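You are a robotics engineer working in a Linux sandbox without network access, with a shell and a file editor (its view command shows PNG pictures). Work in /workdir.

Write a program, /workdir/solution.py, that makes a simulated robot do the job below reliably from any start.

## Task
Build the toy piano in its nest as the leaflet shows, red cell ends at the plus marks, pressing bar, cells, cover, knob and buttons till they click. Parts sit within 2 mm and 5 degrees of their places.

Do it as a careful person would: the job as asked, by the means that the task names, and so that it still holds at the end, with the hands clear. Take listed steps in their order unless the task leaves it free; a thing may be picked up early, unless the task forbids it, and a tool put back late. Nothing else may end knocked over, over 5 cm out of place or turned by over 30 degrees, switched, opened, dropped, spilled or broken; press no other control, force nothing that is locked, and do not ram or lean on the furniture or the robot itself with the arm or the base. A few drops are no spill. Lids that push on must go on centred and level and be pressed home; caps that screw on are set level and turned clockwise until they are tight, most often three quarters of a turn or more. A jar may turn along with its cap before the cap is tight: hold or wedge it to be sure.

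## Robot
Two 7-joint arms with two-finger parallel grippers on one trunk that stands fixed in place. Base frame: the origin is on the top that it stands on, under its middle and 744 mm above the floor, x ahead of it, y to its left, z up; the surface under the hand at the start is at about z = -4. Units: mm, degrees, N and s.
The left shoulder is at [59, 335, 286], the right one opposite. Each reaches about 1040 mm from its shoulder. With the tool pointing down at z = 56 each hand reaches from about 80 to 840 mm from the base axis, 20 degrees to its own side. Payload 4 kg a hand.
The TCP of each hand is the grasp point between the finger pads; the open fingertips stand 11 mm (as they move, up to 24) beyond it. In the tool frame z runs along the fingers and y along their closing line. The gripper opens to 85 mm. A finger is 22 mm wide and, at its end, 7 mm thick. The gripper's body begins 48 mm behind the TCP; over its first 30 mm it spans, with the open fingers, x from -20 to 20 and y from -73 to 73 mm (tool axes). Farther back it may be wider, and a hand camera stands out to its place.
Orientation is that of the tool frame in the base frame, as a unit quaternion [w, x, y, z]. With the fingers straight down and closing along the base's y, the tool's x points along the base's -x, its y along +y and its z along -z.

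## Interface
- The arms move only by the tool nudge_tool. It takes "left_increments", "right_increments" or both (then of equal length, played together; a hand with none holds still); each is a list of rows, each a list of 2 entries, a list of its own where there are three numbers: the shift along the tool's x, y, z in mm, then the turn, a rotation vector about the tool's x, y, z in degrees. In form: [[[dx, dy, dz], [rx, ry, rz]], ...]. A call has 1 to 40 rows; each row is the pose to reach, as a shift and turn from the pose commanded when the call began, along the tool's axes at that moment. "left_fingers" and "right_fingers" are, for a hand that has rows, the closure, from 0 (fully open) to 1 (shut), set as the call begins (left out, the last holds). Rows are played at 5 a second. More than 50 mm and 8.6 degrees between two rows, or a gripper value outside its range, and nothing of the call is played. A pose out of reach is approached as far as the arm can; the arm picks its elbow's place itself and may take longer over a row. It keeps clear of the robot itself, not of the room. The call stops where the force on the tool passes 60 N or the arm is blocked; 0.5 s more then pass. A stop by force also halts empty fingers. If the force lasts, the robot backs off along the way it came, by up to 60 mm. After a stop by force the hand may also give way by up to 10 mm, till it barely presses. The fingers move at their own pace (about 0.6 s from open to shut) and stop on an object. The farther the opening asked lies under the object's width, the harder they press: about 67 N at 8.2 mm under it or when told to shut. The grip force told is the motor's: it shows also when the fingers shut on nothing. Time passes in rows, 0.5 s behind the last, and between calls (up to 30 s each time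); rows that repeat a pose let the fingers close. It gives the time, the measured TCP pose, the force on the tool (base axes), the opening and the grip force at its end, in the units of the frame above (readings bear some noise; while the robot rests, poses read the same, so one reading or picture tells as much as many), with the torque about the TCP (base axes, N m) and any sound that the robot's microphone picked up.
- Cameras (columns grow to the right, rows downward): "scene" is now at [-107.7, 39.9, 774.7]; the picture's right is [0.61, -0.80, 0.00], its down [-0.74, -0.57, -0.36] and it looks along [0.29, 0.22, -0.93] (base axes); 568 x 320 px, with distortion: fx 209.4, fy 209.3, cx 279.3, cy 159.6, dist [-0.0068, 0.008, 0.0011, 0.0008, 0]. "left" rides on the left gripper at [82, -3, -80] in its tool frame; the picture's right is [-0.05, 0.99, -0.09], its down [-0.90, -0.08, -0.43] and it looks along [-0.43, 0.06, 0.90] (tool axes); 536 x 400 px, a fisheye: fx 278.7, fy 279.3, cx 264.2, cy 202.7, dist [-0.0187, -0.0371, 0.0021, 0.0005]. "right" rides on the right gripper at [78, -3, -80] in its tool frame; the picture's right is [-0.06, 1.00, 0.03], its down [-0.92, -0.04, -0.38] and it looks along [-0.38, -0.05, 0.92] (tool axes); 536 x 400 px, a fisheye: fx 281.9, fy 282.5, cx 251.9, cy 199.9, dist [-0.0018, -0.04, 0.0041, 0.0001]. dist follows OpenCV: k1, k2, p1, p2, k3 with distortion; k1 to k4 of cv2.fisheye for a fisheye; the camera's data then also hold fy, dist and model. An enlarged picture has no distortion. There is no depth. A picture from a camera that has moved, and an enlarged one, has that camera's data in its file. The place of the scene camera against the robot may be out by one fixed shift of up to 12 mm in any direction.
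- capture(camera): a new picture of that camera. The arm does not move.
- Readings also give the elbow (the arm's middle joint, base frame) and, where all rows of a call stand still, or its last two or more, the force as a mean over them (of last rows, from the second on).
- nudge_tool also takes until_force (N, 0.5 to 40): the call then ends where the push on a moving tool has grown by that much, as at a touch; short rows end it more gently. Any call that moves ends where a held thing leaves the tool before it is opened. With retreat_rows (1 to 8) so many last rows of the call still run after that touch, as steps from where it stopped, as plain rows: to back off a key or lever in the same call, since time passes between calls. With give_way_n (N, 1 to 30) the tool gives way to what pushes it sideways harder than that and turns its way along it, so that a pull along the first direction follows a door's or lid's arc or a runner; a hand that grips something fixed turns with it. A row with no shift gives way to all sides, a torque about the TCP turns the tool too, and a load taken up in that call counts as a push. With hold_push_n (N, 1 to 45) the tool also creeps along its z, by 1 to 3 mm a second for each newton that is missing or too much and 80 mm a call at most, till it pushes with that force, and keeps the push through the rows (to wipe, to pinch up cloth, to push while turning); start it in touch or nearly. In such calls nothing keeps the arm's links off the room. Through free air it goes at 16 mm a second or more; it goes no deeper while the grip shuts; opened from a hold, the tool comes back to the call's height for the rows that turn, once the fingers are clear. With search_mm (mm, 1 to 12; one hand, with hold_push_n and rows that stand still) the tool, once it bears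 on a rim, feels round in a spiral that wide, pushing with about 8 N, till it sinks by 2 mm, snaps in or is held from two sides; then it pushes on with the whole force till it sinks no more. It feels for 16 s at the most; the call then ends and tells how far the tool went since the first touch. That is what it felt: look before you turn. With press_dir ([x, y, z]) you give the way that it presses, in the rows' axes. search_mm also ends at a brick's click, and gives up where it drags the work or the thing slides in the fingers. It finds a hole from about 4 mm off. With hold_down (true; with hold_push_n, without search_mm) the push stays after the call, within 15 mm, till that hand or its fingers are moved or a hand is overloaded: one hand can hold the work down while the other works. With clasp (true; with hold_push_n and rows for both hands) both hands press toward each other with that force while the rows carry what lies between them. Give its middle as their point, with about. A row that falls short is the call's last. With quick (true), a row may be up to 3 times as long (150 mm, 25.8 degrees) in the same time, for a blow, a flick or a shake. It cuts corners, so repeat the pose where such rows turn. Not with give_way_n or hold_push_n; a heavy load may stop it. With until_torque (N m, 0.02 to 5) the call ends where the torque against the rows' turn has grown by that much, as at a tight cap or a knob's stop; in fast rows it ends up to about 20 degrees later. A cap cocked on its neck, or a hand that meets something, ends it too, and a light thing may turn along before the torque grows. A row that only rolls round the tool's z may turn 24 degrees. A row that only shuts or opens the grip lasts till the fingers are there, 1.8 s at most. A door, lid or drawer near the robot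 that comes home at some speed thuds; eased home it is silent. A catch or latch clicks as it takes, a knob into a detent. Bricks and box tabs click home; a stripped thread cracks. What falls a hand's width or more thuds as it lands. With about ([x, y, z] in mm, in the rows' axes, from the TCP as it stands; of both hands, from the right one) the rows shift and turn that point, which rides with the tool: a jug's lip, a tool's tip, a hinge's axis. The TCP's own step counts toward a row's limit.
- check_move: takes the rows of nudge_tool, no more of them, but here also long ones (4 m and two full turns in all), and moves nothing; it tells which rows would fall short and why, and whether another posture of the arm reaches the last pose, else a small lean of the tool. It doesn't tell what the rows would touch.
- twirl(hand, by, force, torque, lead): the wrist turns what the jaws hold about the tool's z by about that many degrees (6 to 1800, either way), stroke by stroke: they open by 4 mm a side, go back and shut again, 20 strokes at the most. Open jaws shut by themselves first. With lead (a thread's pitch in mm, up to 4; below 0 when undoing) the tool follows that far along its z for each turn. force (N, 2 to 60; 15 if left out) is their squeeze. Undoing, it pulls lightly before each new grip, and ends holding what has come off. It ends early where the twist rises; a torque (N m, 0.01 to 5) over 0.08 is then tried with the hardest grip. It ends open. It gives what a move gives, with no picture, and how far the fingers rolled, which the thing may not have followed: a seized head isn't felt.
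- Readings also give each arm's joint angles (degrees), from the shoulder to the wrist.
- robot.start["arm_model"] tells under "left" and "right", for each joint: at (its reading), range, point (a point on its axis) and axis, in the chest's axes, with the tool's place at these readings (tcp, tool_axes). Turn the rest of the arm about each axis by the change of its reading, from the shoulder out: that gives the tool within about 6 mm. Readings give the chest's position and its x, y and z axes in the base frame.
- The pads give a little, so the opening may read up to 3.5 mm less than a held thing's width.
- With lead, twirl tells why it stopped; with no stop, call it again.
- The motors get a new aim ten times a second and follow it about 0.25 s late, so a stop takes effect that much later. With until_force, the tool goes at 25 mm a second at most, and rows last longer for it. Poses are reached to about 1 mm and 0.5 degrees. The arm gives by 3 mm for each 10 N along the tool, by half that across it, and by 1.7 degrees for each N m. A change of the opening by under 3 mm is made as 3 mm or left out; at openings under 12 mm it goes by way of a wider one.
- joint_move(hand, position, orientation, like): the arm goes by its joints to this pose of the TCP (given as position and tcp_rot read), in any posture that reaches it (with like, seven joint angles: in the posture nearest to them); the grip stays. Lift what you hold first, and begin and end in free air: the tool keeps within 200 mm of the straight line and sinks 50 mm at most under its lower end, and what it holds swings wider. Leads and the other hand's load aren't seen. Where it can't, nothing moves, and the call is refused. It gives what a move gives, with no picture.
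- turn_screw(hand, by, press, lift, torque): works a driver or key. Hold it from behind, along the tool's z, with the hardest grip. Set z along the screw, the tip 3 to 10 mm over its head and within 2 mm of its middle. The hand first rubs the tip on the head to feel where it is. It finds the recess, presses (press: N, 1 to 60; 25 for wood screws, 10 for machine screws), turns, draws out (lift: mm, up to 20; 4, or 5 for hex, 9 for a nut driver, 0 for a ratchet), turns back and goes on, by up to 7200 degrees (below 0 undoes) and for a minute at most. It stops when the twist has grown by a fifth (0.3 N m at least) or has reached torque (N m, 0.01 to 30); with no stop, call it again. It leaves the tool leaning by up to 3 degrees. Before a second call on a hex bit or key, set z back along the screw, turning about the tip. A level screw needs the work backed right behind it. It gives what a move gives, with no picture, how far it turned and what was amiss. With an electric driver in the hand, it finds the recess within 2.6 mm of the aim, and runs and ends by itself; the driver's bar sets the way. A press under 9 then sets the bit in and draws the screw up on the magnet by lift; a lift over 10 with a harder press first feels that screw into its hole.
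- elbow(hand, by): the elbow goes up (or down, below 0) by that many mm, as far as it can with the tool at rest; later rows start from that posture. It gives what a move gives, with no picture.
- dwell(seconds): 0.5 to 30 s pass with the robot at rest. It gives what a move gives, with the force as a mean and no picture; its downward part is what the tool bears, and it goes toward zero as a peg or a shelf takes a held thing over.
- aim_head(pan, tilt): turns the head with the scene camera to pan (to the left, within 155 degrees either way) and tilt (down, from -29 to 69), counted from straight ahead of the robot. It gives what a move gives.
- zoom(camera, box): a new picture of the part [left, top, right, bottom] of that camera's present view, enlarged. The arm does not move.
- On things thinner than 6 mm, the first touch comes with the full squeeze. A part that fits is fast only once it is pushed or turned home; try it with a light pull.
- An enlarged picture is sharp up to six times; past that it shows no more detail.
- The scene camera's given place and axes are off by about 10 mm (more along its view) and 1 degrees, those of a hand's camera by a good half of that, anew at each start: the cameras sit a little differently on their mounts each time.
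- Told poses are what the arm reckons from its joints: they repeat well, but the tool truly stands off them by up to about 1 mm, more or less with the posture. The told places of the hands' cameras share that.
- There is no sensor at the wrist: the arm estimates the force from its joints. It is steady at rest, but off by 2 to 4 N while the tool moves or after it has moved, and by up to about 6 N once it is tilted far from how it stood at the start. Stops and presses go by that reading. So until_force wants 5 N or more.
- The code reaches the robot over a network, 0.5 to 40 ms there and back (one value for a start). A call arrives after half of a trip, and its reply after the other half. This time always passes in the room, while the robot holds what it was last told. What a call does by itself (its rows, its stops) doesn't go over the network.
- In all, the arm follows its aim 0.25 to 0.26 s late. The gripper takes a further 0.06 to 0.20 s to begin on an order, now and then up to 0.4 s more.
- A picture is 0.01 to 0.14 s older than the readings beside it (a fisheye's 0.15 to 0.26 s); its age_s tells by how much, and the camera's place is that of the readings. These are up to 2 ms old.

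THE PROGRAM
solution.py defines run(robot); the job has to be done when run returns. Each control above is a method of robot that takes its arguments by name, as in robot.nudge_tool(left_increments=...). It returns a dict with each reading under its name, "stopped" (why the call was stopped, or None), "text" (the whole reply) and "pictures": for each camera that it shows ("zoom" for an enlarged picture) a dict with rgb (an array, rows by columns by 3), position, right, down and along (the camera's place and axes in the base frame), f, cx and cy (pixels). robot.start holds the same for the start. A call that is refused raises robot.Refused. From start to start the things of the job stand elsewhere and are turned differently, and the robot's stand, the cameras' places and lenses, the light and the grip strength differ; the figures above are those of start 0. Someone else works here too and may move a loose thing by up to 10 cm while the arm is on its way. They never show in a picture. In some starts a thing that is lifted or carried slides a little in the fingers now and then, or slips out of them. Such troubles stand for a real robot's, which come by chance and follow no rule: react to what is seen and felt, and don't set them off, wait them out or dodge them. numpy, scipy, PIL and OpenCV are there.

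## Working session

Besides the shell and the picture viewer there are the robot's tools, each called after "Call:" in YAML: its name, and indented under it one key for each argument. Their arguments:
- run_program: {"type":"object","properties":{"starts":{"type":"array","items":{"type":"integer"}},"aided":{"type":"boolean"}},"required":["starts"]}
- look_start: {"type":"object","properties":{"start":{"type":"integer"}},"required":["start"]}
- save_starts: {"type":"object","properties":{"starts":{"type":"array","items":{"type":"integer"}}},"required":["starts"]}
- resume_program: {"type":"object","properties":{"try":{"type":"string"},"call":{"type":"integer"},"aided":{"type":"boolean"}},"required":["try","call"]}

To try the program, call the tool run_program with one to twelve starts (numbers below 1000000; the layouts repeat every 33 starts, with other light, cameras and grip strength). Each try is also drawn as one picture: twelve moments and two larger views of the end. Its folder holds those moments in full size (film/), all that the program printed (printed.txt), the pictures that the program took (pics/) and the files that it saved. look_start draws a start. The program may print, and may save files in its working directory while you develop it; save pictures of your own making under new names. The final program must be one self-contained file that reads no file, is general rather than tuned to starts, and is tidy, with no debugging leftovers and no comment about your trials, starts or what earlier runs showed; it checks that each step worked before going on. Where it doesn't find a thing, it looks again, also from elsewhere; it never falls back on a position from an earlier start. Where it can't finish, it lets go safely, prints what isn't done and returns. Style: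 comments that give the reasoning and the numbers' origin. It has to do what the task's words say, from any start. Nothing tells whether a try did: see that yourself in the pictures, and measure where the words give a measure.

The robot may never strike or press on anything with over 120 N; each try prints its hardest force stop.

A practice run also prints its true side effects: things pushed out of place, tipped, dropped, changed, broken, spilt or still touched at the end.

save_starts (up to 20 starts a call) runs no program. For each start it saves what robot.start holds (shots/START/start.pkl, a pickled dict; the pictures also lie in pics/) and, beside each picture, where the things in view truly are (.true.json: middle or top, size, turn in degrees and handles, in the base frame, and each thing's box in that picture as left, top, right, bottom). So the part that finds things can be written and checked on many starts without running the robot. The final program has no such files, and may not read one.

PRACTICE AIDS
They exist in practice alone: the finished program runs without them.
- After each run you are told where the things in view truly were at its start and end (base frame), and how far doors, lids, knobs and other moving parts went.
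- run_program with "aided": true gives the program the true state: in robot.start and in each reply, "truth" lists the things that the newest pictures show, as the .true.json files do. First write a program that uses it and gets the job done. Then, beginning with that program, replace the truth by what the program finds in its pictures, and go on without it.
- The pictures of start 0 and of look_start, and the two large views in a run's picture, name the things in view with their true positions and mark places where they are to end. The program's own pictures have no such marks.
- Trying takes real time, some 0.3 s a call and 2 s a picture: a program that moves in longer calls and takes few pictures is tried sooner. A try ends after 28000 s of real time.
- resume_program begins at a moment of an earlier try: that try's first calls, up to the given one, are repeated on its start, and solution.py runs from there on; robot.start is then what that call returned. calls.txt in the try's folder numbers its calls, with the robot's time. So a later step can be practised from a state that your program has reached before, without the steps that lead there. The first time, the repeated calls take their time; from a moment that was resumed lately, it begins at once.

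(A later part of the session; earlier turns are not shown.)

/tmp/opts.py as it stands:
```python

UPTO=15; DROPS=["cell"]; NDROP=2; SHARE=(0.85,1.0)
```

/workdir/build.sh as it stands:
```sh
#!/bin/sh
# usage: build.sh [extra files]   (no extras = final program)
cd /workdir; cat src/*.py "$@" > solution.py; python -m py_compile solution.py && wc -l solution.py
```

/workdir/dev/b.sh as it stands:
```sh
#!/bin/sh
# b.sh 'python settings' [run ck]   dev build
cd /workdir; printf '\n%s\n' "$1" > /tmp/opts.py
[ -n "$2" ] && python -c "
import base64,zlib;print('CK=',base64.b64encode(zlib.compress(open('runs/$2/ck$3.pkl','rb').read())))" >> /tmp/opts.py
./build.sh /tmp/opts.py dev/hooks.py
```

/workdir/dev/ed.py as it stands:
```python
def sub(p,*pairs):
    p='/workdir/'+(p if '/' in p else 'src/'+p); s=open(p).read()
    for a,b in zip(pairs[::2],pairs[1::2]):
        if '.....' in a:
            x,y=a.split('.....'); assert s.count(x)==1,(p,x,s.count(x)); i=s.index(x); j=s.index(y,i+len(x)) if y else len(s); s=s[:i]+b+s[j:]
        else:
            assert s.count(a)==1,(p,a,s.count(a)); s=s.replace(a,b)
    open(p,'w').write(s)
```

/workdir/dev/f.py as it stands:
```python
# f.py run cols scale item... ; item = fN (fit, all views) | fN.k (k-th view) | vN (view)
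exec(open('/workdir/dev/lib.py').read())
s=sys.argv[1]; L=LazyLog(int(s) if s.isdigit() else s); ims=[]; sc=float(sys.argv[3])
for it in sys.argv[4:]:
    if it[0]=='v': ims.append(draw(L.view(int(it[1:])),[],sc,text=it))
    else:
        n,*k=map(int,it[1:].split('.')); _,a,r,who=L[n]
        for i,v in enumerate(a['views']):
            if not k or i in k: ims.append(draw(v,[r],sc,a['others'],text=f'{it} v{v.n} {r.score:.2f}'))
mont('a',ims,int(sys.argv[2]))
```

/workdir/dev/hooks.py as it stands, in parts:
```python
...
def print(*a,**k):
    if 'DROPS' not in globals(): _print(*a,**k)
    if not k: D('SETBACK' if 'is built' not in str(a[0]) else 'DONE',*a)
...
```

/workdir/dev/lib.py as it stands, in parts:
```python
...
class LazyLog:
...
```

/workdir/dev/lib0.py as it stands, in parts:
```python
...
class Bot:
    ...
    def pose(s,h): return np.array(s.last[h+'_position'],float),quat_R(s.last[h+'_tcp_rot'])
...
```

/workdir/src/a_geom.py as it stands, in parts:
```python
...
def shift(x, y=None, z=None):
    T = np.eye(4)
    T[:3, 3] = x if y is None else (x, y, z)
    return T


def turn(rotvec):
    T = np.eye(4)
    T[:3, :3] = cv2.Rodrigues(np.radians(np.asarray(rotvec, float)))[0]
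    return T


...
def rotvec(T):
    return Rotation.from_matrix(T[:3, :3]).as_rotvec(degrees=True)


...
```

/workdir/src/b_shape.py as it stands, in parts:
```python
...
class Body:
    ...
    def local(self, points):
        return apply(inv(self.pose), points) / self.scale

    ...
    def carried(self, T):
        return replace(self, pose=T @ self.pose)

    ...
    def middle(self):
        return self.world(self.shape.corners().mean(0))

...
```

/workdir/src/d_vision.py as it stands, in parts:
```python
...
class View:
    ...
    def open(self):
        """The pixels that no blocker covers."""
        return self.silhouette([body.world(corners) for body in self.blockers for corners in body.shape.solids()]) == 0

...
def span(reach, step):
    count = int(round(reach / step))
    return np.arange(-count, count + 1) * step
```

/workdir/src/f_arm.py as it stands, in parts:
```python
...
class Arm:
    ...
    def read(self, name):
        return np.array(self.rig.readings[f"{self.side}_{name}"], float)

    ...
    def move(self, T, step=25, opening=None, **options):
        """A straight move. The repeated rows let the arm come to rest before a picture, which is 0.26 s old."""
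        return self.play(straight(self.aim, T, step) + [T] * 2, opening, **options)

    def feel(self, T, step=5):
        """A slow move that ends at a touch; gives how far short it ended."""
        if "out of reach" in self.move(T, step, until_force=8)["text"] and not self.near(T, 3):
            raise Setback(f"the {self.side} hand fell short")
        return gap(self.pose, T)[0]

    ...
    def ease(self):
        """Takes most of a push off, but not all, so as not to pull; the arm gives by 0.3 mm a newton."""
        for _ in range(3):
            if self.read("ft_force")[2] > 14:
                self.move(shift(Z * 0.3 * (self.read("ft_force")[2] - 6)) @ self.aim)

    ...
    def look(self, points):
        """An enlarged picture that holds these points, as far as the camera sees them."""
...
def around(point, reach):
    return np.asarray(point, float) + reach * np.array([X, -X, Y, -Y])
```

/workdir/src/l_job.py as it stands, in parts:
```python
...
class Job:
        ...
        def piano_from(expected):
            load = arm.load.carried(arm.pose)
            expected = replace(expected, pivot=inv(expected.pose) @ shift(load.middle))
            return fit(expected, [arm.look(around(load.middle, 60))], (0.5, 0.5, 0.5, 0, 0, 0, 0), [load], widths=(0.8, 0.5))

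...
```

```bash
cd /workdir && sed -n 240,439p src/f_arm.py
```

```text
        if room < min(wanted, -5):
            raise Setback(f"the {self.side} hand has no free way")
        return poses

    # Moves ---------------------------------------------------------------
    def play(self, poses, opening=None, **options):
        """Plays these poses as rows.

        Rows count from the pose commanded, which is not told. The joints stick and slip around it
        by up to 0.6 mm at the tool, so it is taken as the mean of the readings since the last long move.
        """
        back, poses = inv(self.aim), straight(self.aim, poses[0], 49) + poses[1:]
        options[f"{self.side}_increments"] = [[(back @ T)[:3, 3].tolist(), rotvec(back @ T).tolist()] for T in poses]
        if opening is not None:
            options[f"{self.side}_fingers"] = float(np.clip(1 - opening / WIDE, 0, 1))
        reply = self.rig.call("nudge_tool", **options)
        distance, angle = gap(self.aim, poses[-1])
        kept = distance < 100 and angle < 10 and self.near(poses[-1], 2) and not reply["stopped"]
        self.aim_readings = min(self.aim_readings + 1, 8) if kept else 1
        self.aim = blend(poses[-1], self.pose, 1 / self.aim_readings)
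        if self.load is not None and not self.holding:
            raise Setback("it slipped out of the fingers")
        return reply

    def grip(self, opening):
        self.play([self.aim] * 3, opening)

    def close_on(self, width, squeeze):
        self.grip(max(0.0, width - squeeze) if width > 12 else 0.0)
        # The pads give, so the opening reads up to 3.5 mm low.
        if not (self.read("grip_force") > 5 and max(width - 4.5, 0.6) < self.opening < width + 3):
            raise Setback(f"the fingers closed to {self.opening:.1f} mm with {self.read('grip_force'):.0f} N "
                          f"on a part {width:.1f} mm wide")

    def move(self, T, step=25, opening=None, **options):
        """A straight move. The repeated rows let the arm come to rest before a picture, which is 0.26 s old."""
        return self.play(straight(self.aim, T, step) + [T] * 2, opening, **options)

    def feel(self, T, step=5):
        """A slow move that ends at a touch; gives how far short it ended."""
        if "out of reach" in self.move(T, step, until_force=8)["text"] and not self.near(T, 3):
            raise Setback(f"the {self.side} hand fell short")
        return gap(self.pose, T)[0]

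    def press(self, force, aside=0 * X, **options):
        """Pushes straight down with that force, and moves the aim that far aside meanwhile."""
        poses = [shift(aside * min(row / 3, 1)) @ self.aim for row in range(1, 7)]
        return self.play(poses, hold_push_n=force, press_dir=(-self.aim[2, :3]).tolist(), **options)

    def drag(self, way, force):
        """Goes that way at 15 mm a second, pushing down all the while."""
        poses = straight(self.aim, shift(way) @ self.aim, 3)
        for first in range(0, len(poses), 30):
            if self.play(poses[first:first + 30], hold_push_n=force, press_dir=(-self.aim[2, :3]).tolist())["stopped"]:
                break

    def press_till_click(self, most):
        """Pushes harder step by step, with that many newtons at most, and then lightly again.

        A stretched arm bends under the load, and would drive the tool up to 9 mm aside, which cocks
        the part or slides off it. So each step takes back the drift and the side force (0.2 mm a
        newton) that the last one left, and half as much again for what it will bring. Past 5 mm
        in all, the elbow lags so far that the arm counts as blocked, and relaxes.
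        """
        start, rest = self.pose, self.read("ft_force")
        taken_back = 0 * X
        for force in (15, 25, 35, 45):
            drift = ((self.pose - start)[:3, 3] - 0.2 * (self.read("ft_force") - rest)) * (1, 1, 0)
            if self.rig.clicked or force > most + 8 or np.linalg.norm(drift) > 6:
                break
            before, taken_back = taken_back, taken_back + 1.5 * drift
            taken_back *= 5 / max(np.linalg.norm(taken_back), 5)
            if self.press(min(force, most), before - taken_back)["stopped"] and not self.rig.clicked:
                taken_back = 0 * X
                self.press(min(force, most))
        if not self.rig.clicked and most > 45 and self.read("ft_force")[2] > 40:
            # The stiffest catches take 42 N, and the force read may be 4 N off: 2 mm more give some 5 N more.
            self.move(shift(Z * -2) @ self.aim, 0.5)
        if self.read("ft_force")[2] > 14:
            self.press(8, taken_back)

    def ease(self):
        """Takes most of a push off, but not all, so as not to pull; the arm gives by 0.3 mm a newton."""
        for _ in range(3):
            if self.read("ft_force")[2] > 14:
                self.move(shift(Z * 0.3 * (self.read("ft_force")[2] - 6)) @ self.aim)

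    def release(self, spare):
        """Opens by that much, and draws the fingers up along their pads. Openings under 12 mm would overshoot."""
        self.load = None
        self.ease()
        self.grip(max(self.opening + spare, 12.5))
        self.play(straight(self.aim, raised(self.aim, 25), 8))

    def travel(self, T, opening=None):
        """Goes to that pose, or as near above it as is clear of things, with the other arm out of the way."""
        self.other.park()
        self.parked = False
        self.fly(T, opening)

    def fly(self, T, opening=None):
        here, A, B = self.aim, self.aloft(self.aim), self.aloft(T)
        if self.posture(B) is None:
            raise Setback(f"out of the {self.side} hand's reach")
        joints = self.posture(B)[0]
        poses = straight(here, A, 25 if self.load is None else 12) + self.route(A, B, joints[6], opening) + [B] * 3
        # At 22 rows a call, its whole turn stays under 180 degrees.
        for part in np.array_split(np.array(poses), (len(poses) + 21) // 22):
            reply = self.play(list(part), opening)
            if reply["stopped"] or not self.near(part[-1]):
                break
            # The arm lets its elbow drift aside, and may wind its shoulder up to the stops that way.
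            if 40 < abs(self.read("joint angles")[2]) < 90:
                with suppress(Setback):
                    self.rig.call("elbow", hand=self.side, by=200)
                self.move(part[-1])
        wound = np.abs(self.read("joint angles")[[0, 2, 4]]) > (155, 125, 150)
        if not self.near(B) or wound.any():
            if np.linalg.norm(self.read("ft_force")) > 20 or "leant on" in reply["text"]:
                raise Setback(f"the {self.side} hand met something on its way")
            self.change_posture(B)

    def near(self, T, within=5):
        distance, angle = gap(self.pose, T)
        return distance < within and angle < 0.4 * within

    def change_posture(self, T):
        """Goes by the joints where rows fall short; from higher up, since the tool may then sink by 50 mm."""
        high = shift(Z * 60) @ T
        joints = (self.posture(high) or self.posture(T))[0]
        self.move(shift(Z * 60) @ self.aloft(self.pose))
        quaternion = np.roll(Rotation.from_matrix(T[:3, :3]).as_quat(), 1)
        self.rig.call("joint_move", hand=self.side, position=high[:3, 3].tolist(),
                      orientation=quaternion.tolist(), like=joints.tolist())
        self.aim = self.pose
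        self.move(T)
        if not self.near(T):
            raise Setback(f"the {self.side} hand fell short")

    def park(self):
        """Swings the arm out to its own side, above the height of the leaflets, so that the upper arm leans away too."""
        if not self.parked:
            spin = np.clip(self.chart(self.pose, self.read("joint angles")[6])[5], -140, 140)
            places = [self.charted([self.sign * 80, radius, 310, 0, 0, spin]) for radius in (460, 390, 320)]
            self.fly(max(places, key=lambda T: min(self.clearance(T), 40)))
            self.parked = True

    # Pictures ------------------------------------------------------------
    def outlooks(self, point, distance, slant=12):
        """Poses within reach from which the camera sees that point, at a slant toward the fingers (which are at 40)."""
        ahead = np.array([-np.sin(np.radians(slant)), 0, np.cos(np.radians(slant))])
        found = []
        for heading, tilt in itertools.product(range(0, 360, 20), (0, 15, 30, 45)):
            T = shift(point) @ hand_pose(heading, tilt) @ shift(-self.mount[:3, 3] - ahead * distance)
            posture = self.posture(T)
            if posture and posture[1] < 12 and self.clearance(T, WIDE) > 25:
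                found.append(T)
        return found

    def effort(self, T):
        """About how many rows the way there takes."""
        now = self.chart(self.pose, self.read("joint angles")[6])
        then = self.chart(T, self.joints_for(T, 0)[6])
        distance, angle = gap(self.pose, T)
        return max(distance / 44, angle / 7.8, abs(then[5] - now[5]) / 10) + 20 * self.parked

    def look(self, points):
        """An enlarged picture that holds these points, as far as the camera sees them."""
        lens = self.lens
        q = apply(inv(self.pose @ self.mount), points)
        # The fisheye's frame ends at slopes of about 1.2 sideways and 0.85 up and down.
        limit = np.array([1.1, 0.85])
        slopes = np.clip(q[:, :2] / np.maximum(q[:, 2:], 1), -limit, limit)
        # Enlarged pictures are square, and gain nothing past six times.
        half = np.clip(np.ptp(slopes, axis=0).max() / 2, 0.17, 0.8)
        middle = np.clip((slopes.min(0) + slopes.max(0)) / 2, half - limit, limit - half)
        corners = middle + half * np.array([(-1, -1), (-1, 1), (1, -1), (1, 1)])
        angle = np.arctan(np.linalg.norm(corners, axis=1, keepdims=True))
        radius = angle * np.polyval(np.append(lens["dist"][::-1], 1), angle ** 2) * lens["f"]
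        uv = np.clip(unit(corners) * radius + (lens["cx"], lens["cy"]), 0, lens["rgb"].shape[1::-1])
        box = [int(v) for v in np.sort(uv, axis=0)[1:3].ravel()]
        picture = self.rig.call("zoom", camera=self.side, box=box)["pictures"]["zoom"]
        told = camera_pose(picture)
        return View(picture, told @ self.correction, [Body(gripper_shape(self.opening), told @ inv(self.told_mount))])

    def look_over(self, body):
        """Pictures of all of the body; of a long one, in two halves to get more detail."""
        corners = body.shape.corners()
        size, middle = np.ptp(corners, axis=0), corners.mean(0)
        corners = corners + 8 * np.sign(corners - middle)
        if size.max() < 80:
            return [self.look(body.world(corners))]
        along = size == size.max()
        return [self.look(body.world(np.where(along, half(corners, middle), corners))) for half in (np.minimum, np.maximum)]


def around(point, reach):
    return np.asarray(point, float) + reach * np.array([X, -X, Y, -Y])
```

```bash
cd /workdir && cat > dev/t40.py <<'E'
exec(open('/workdir/dev/lib.py').read())
L=LazyLog('065_start266')
_,a,before,_=L[16]; _,b,_,_=L[18]
v0,v1=a['views'][0],b['views'][0]
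def rise(view,load):
    t=time.time()
    r=fit(before,[view],(0.5,0.5,0.5,0.5,0.5,0,0),[load],search=(span(1,.5),span(1,.5),np.arange(-1,11,1.0),span(4,1),span(3,1),0,0),widths=(0.8,0.5))
    E=inv(before.pose@before.pivot)@r.pose@r.pivot
    print(E[:3,3],rotvec(E),r.score,time.time()-t)
rise(v1,b['others'][0])
up=shift(Z*9)
rise(v0.carried(up),a['others'][0].carried(up))
# hinged at the front edge
H=before.pose@shift(0,-70,0); T=H@turn(X*3.5)@inv(H)
rise(v0.carried(T),a['others'][0].carried(T))
H=before.pose@shift(100,0,0); T=H@turn(Y*2.5)@inv(H)
rise(v0.carried(T),a['others'][0].carried(T))
print(before.local(a['others'][0].middle))
E
python dev/t40.py; python dev/f.py 065_start266 2 0.8 f16 f18
```

```text
[ 0.1   0.39 -0.06] [ 0.07 -0.1  -0.  ] 0.9491600174831044 0.08197355270385742
[-0.01  0.13  8.5 ] [ 0.16  0.32 -0.  ] 0.9552315447173203 0.07544803619384766
[-0.58  0.15  7.05] [ 0.   -2.69 -0.  ] 0.951176677509088 0.07541084289550781
[-0.03 -0.32  3.06] [ 2.21 -0.08 -0.  ] 0.9539978881338842 0.07252836227416992
[25.59 56.61  6.72]
```

View /workdir/v/a.png

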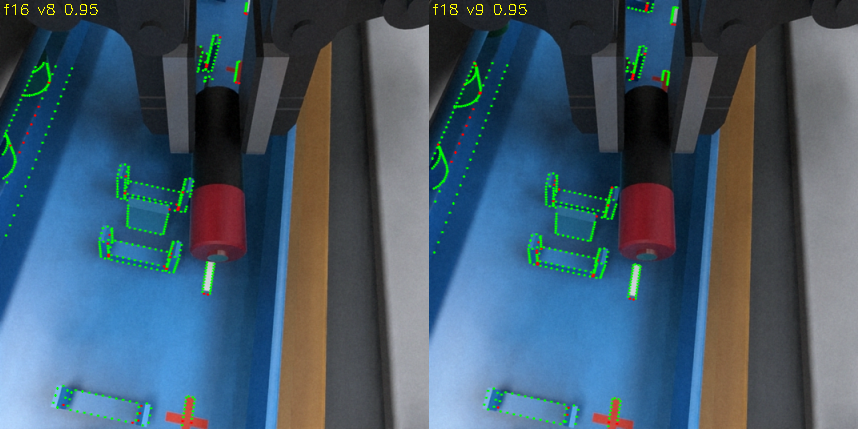

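```bash
cd /workdir && cat > /tmp/e.py <<'E'
exec(open('/workdir/dev/ed.py').read())
sub('l_job.py','''        def piano_from(expected):.....            arm.feel(grasp, 3)''','''        grasp = arm.pose
        arm.ease()
        arm.move(shift(Z * 9) @ arm.aim, 3)
        load = arm.load.carried(arm.pose)
        piano = replace(self.piano, pivot=inv(self.piano.pose) @ shift(load.middle))
        refit = partial(fit, piano, [arm.look(around(load.middle, 60))], (0.5, 0.5, 0.3, 0.2, 0.2, 0, 0), [load], widths=(0.8, 0.5))
        stayed, risen = refit(), refit(search=(span(1.5, 0.5), span(1.5, 0.5), np.arange(12), span(4, 1), span(4, 1), 0, 0))
        if risen.score > max(stayed.score + 0.05, 0.6) and (risen.pose @ risen.pivot)[2, 3] > load.middle[2] + 4:
''')
E
python /tmp/e.py; sed -n 216,232p src/l_job.py
cat > dev/t40.py <<'E'
exec(open('/workdir/dev/lib.py').read())
L=LazyLog('065_start266')
_,a,before,_=L[16]; _,b,_,_=L[18]
v0,v1=a['views'][0],b['views'][0]
piano=a['body']
def rise(view,load):
    t=time.time()
    refit = partial(fit, piano, [view], (0.5, 0.5, 0.3, 0.2, 0.2, 0, 0), [load], widths=(0.8, 0.5))
    stayed, r = refit(), refit(search=(span(1.5, 0.5), span(1.5, 0.5), np.arange(12), span(4, 1), span(4, 1), 0, 0))
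    E=inv(piano.pose@piano.pivot)@r.pose@r.pivot
    print(E[:3,3],rotvec(E),r.score,stayed.score,time.time()-t)
rise(v1,b['others'][0])
up=shift(Z*9)
rise(v0.carried(up),a['others'][0].carried(up))
up=shift(Z*6)
rise(v0.carried(up),a['others'][0].carried(up))
H=before.pose@shift(0,-70,0); T=H@turn(X*3.5)@inv(H)
rise(v0.carried(T),a['others'][0].carried(T))
H=before.pose@shift(100,0,0); T=H@turn(Y*4.5)@inv(H)
rise(v0.carried(T),a['others'][0].carried(T))
E
python dev/t40.py; sed -n 200,250p src/j_plan.py
```

```text
    def try_lift(self, part, arm):
        """Lifts a part off the piano by 9 mm, and lets go again if that comes along: the fingers may have got one of its walls too."""
        grasp = arm.pose
        arm.ease()
        arm.move(shift(Z * 9) @ arm.aim, 3)
        load = arm.load.carried(arm.pose)
        piano = replace(self.piano, pivot=inv(self.piano.pose) @ shift(load.middle))
        refit = partial(fit, piano, [arm.look(around(load.middle, 60))], (0.5, 0.5, 0.3, 0.2, 0.2, 0, 0), [load], widths=(0.8, 0.5))
        stayed, risen = refit(), refit(search=(span(1.5, 0.5), span(1.5, 0.5), np.arange(12), span(4, 1), span(4, 1), 0, 0))
        if risen.score > max(stayed.score + 0.05, 0.6) and (risen.pose @ risen.pivot)[2, 3] > load.middle[2] + 4:
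            arm.feel(grasp, 3)
            arm.release(LEAVE_GAP)
            part.dropped = True
            raise Setback("the piano comes up with it")

    def caught(self, part):
        """Whether it is a cell that has fallen with its middle in a seat, where the catch holds it however it is turned."""
[ 0.47 -0.35 -0.09] [ 0.06 -0.07 -0.  ] 0.948566499550253 0.9487742720850165 0.14873743057250977
[0.28 0.11 6.37] [-0.32  0.85  0.  ] 0.8619322248421692 0.5848358667995986 0.15479397773742676
[ 0.34 -0.48  5.08] [ 0.03  0.37 -0.  ] 0.9474296056286237 0.6337877076171681 0.1514749526977539
[-0.09  0.2   3.72] [-0.25  0.07  0.  ] 0.7961432674792566 0.6094169792749593 0.14367008209228516
[ 0.23 -1.21  3.97] [0.69 0.4  0.  ] 0.8223028166697774 0.7336006807963769 0.14764809608459473
            failed = sum(other.grip == pinch for other in part.failures) + part.failures.count(manner)
            carry = Carry(cost + arm.strain(width + spare, T, raised(T, 70)) + 15 * failed, manner, grasp, grasp, spare)
            best = min(best, carry, key=lambda carry: carry.cost)
    return best


def carry_askew(arm, T):
    """Brings a long part to above T, turned by 30 degrees on the way, unless it has to turn farther anyhow.

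    Should it fall, it then comes to lie across the base's walls and rail, not in a groove too narrow for the fingers.
    """
    here, there = arm.aloft(arm.aim), arm.aloft(T)
    ways = [(0, [])]
    for yaw, share in itertools.product((30, -30, 20, -20), (0, 0.1, 0.2)):
        poses = [U @ arm.load.pose @ turn(Z * yaw) @ inv(arm.load.pose) for U in (blend(here, there, share), there)]
        poses = [U for U in poses if arm.strain(arm.opening, U) < 40 and arm.clearance(U, load=arm.load) > 10]
        if gap(here, there)[1] < 90:
            ways.append((50 * share + sum(arm.strain(arm.opening, U) - 40 - 2 * abs(yaw) for U in poses), poses))
    for U in min(ways, key=lambda way: way[0])[1]:
        arm.travel(U)


def carry_round(arm, T, piano):
    """Brings a part that belongs in the piano's back half to behind T, round the piano.

    Should it fall, it then does not come to lie among the cells' clips, where the fingers hardly fit.
    """
    here, there = piano.local(arm.aim[:3, 3]), piano.local(T[:3, 3])
    for x in (np.clip(here[0], -160, 160), there[0]):
        U = arm.aloft(shift(piano.world((x, 108, there[2])) - T[:3, 3]) @ T)
        if arm.strain(arm.opening, U) < 40 and arm.clearance(U, load=arm.load) > 10:
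            arm.travel(U)


def room_between(balls, others):
    return np.min(np.linalg.norm(balls[:, None, :3] - others[:, :3], axis=2) - balls[:, 3:] - others[:, 3])


def braces(arm, T, piano):
    """Poses in which the other hand's shut fingers bear on the key bar, the closest to that arm's hand at T first."""
    helper, options = arm.other, []
    taken = np.vstack([arm.balls(U, 30) for U in (T, shift(Z * 25) @ T)])
    for x, heading, tilt in itertools.product(span(100, 20), range(0, 360, 20), (20, 35, 50)):
        U = shift(piano.world((x, 0, 33.6))) @ hand_pose(heading, tilt) @ shift(10, 0, -fingertip(0))
        way = (U, U @ shift(Z * -90))
        # Each hand comes from its own side.
        if U[1, 2] * arm.sign > 0.25 and all(room_between(taken, helper.balls(V, 0)) > 8 for V in way):
            options.append((gap(U, T)[0] + tilt / 2 + sum(helper.strain(0, V) for V in way), U))
    return [U for cost, U in sorted(options, key=lambda option: option[0]) if cost < np.inf]
```

```bash
cd /workdir && cat > /tmp/e.py <<'E'
exec(open('/workdir/dev/ed.py').read())
sub('l_job.py','''        refit = partial(fit, piano, [arm.look(around(load.middle, 60))], .....        if risen.score >''','''        refit = partial(fit, piano, [arm.look(around(load.middle, 60))], others=[load], widths=(0.8, 0.5))
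        stayed = refit((0.5, 0.5, 0.3, 0, 0, 0, 0))
        risen = refit((1, 1, 5, 2, 2, 0, 0), search=(span(1.5, 0.5), span(1.5, 0.5), np.arange(12), span(4, 1), span(4, 1), 0, 0))
''')
E
python /tmp/e.py
python - <<'E'
import re
s=open('/workdir/dev/t40.py').read()
a=s.index("    refit = "); b=s.index("    E=inv")
s=s[:a]+"""    refit = partial(fit, piano, [view], others=[load], widths=(0.8, 0.5))
    stayed = refit((0.5, 0.5, 0.3, 0, 0, 0, 0))
    r = refit((1, 1, 5, 2, 2, 0, 0), search=(span(1.5, 0.5), span(1.5, 0.5), np.arange(12), span(4, 1), span(4, 1), 0, 0))
"""+s[b:]
open('/workdir/dev/t40.py','w').write(s)
E
python dev/t40.py; ./build.sh
```

```text
[ 0.47 -0.35 -0.08] [ 0.08 -0.13 -0.  ] 0.9485401145883406 0.94690667025094 0.14740848541259766
[ 0.38 -0.74  9.02] [ 0.11 -0.15  0.  ] 0.9580458373433357 0.5813994158729238 0.14931154251098633
[ 0.38 -0.74  6.03] [ 0.11 -0.16 -0.  ] 0.9587796579320286 0.6405693228972319 0.15125250816345215
[-0.25 -0.7   7.67] [-0.08 -3.6  -0.  ] 0.9585453753461869 0.6066143958586137 0.14879965782165527
[ 0.33 -1.48  5.8 ] [ 4.56 -0.36  0.  ] 0.9559540931063667 0.7422084619082105 0.1590266227722168
2870 solution.py
```

```bash
cd /workdir && rm -rf dev/src_v3 && cp -r src dev/src_v3 && dev/b.sh 'pass' && df -h /workdir | tail -1 && du -sh runs
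```

```text
3017 solution.py
/dev/vda        252G  9.8G   72G  13% /
7.6G	runs
```

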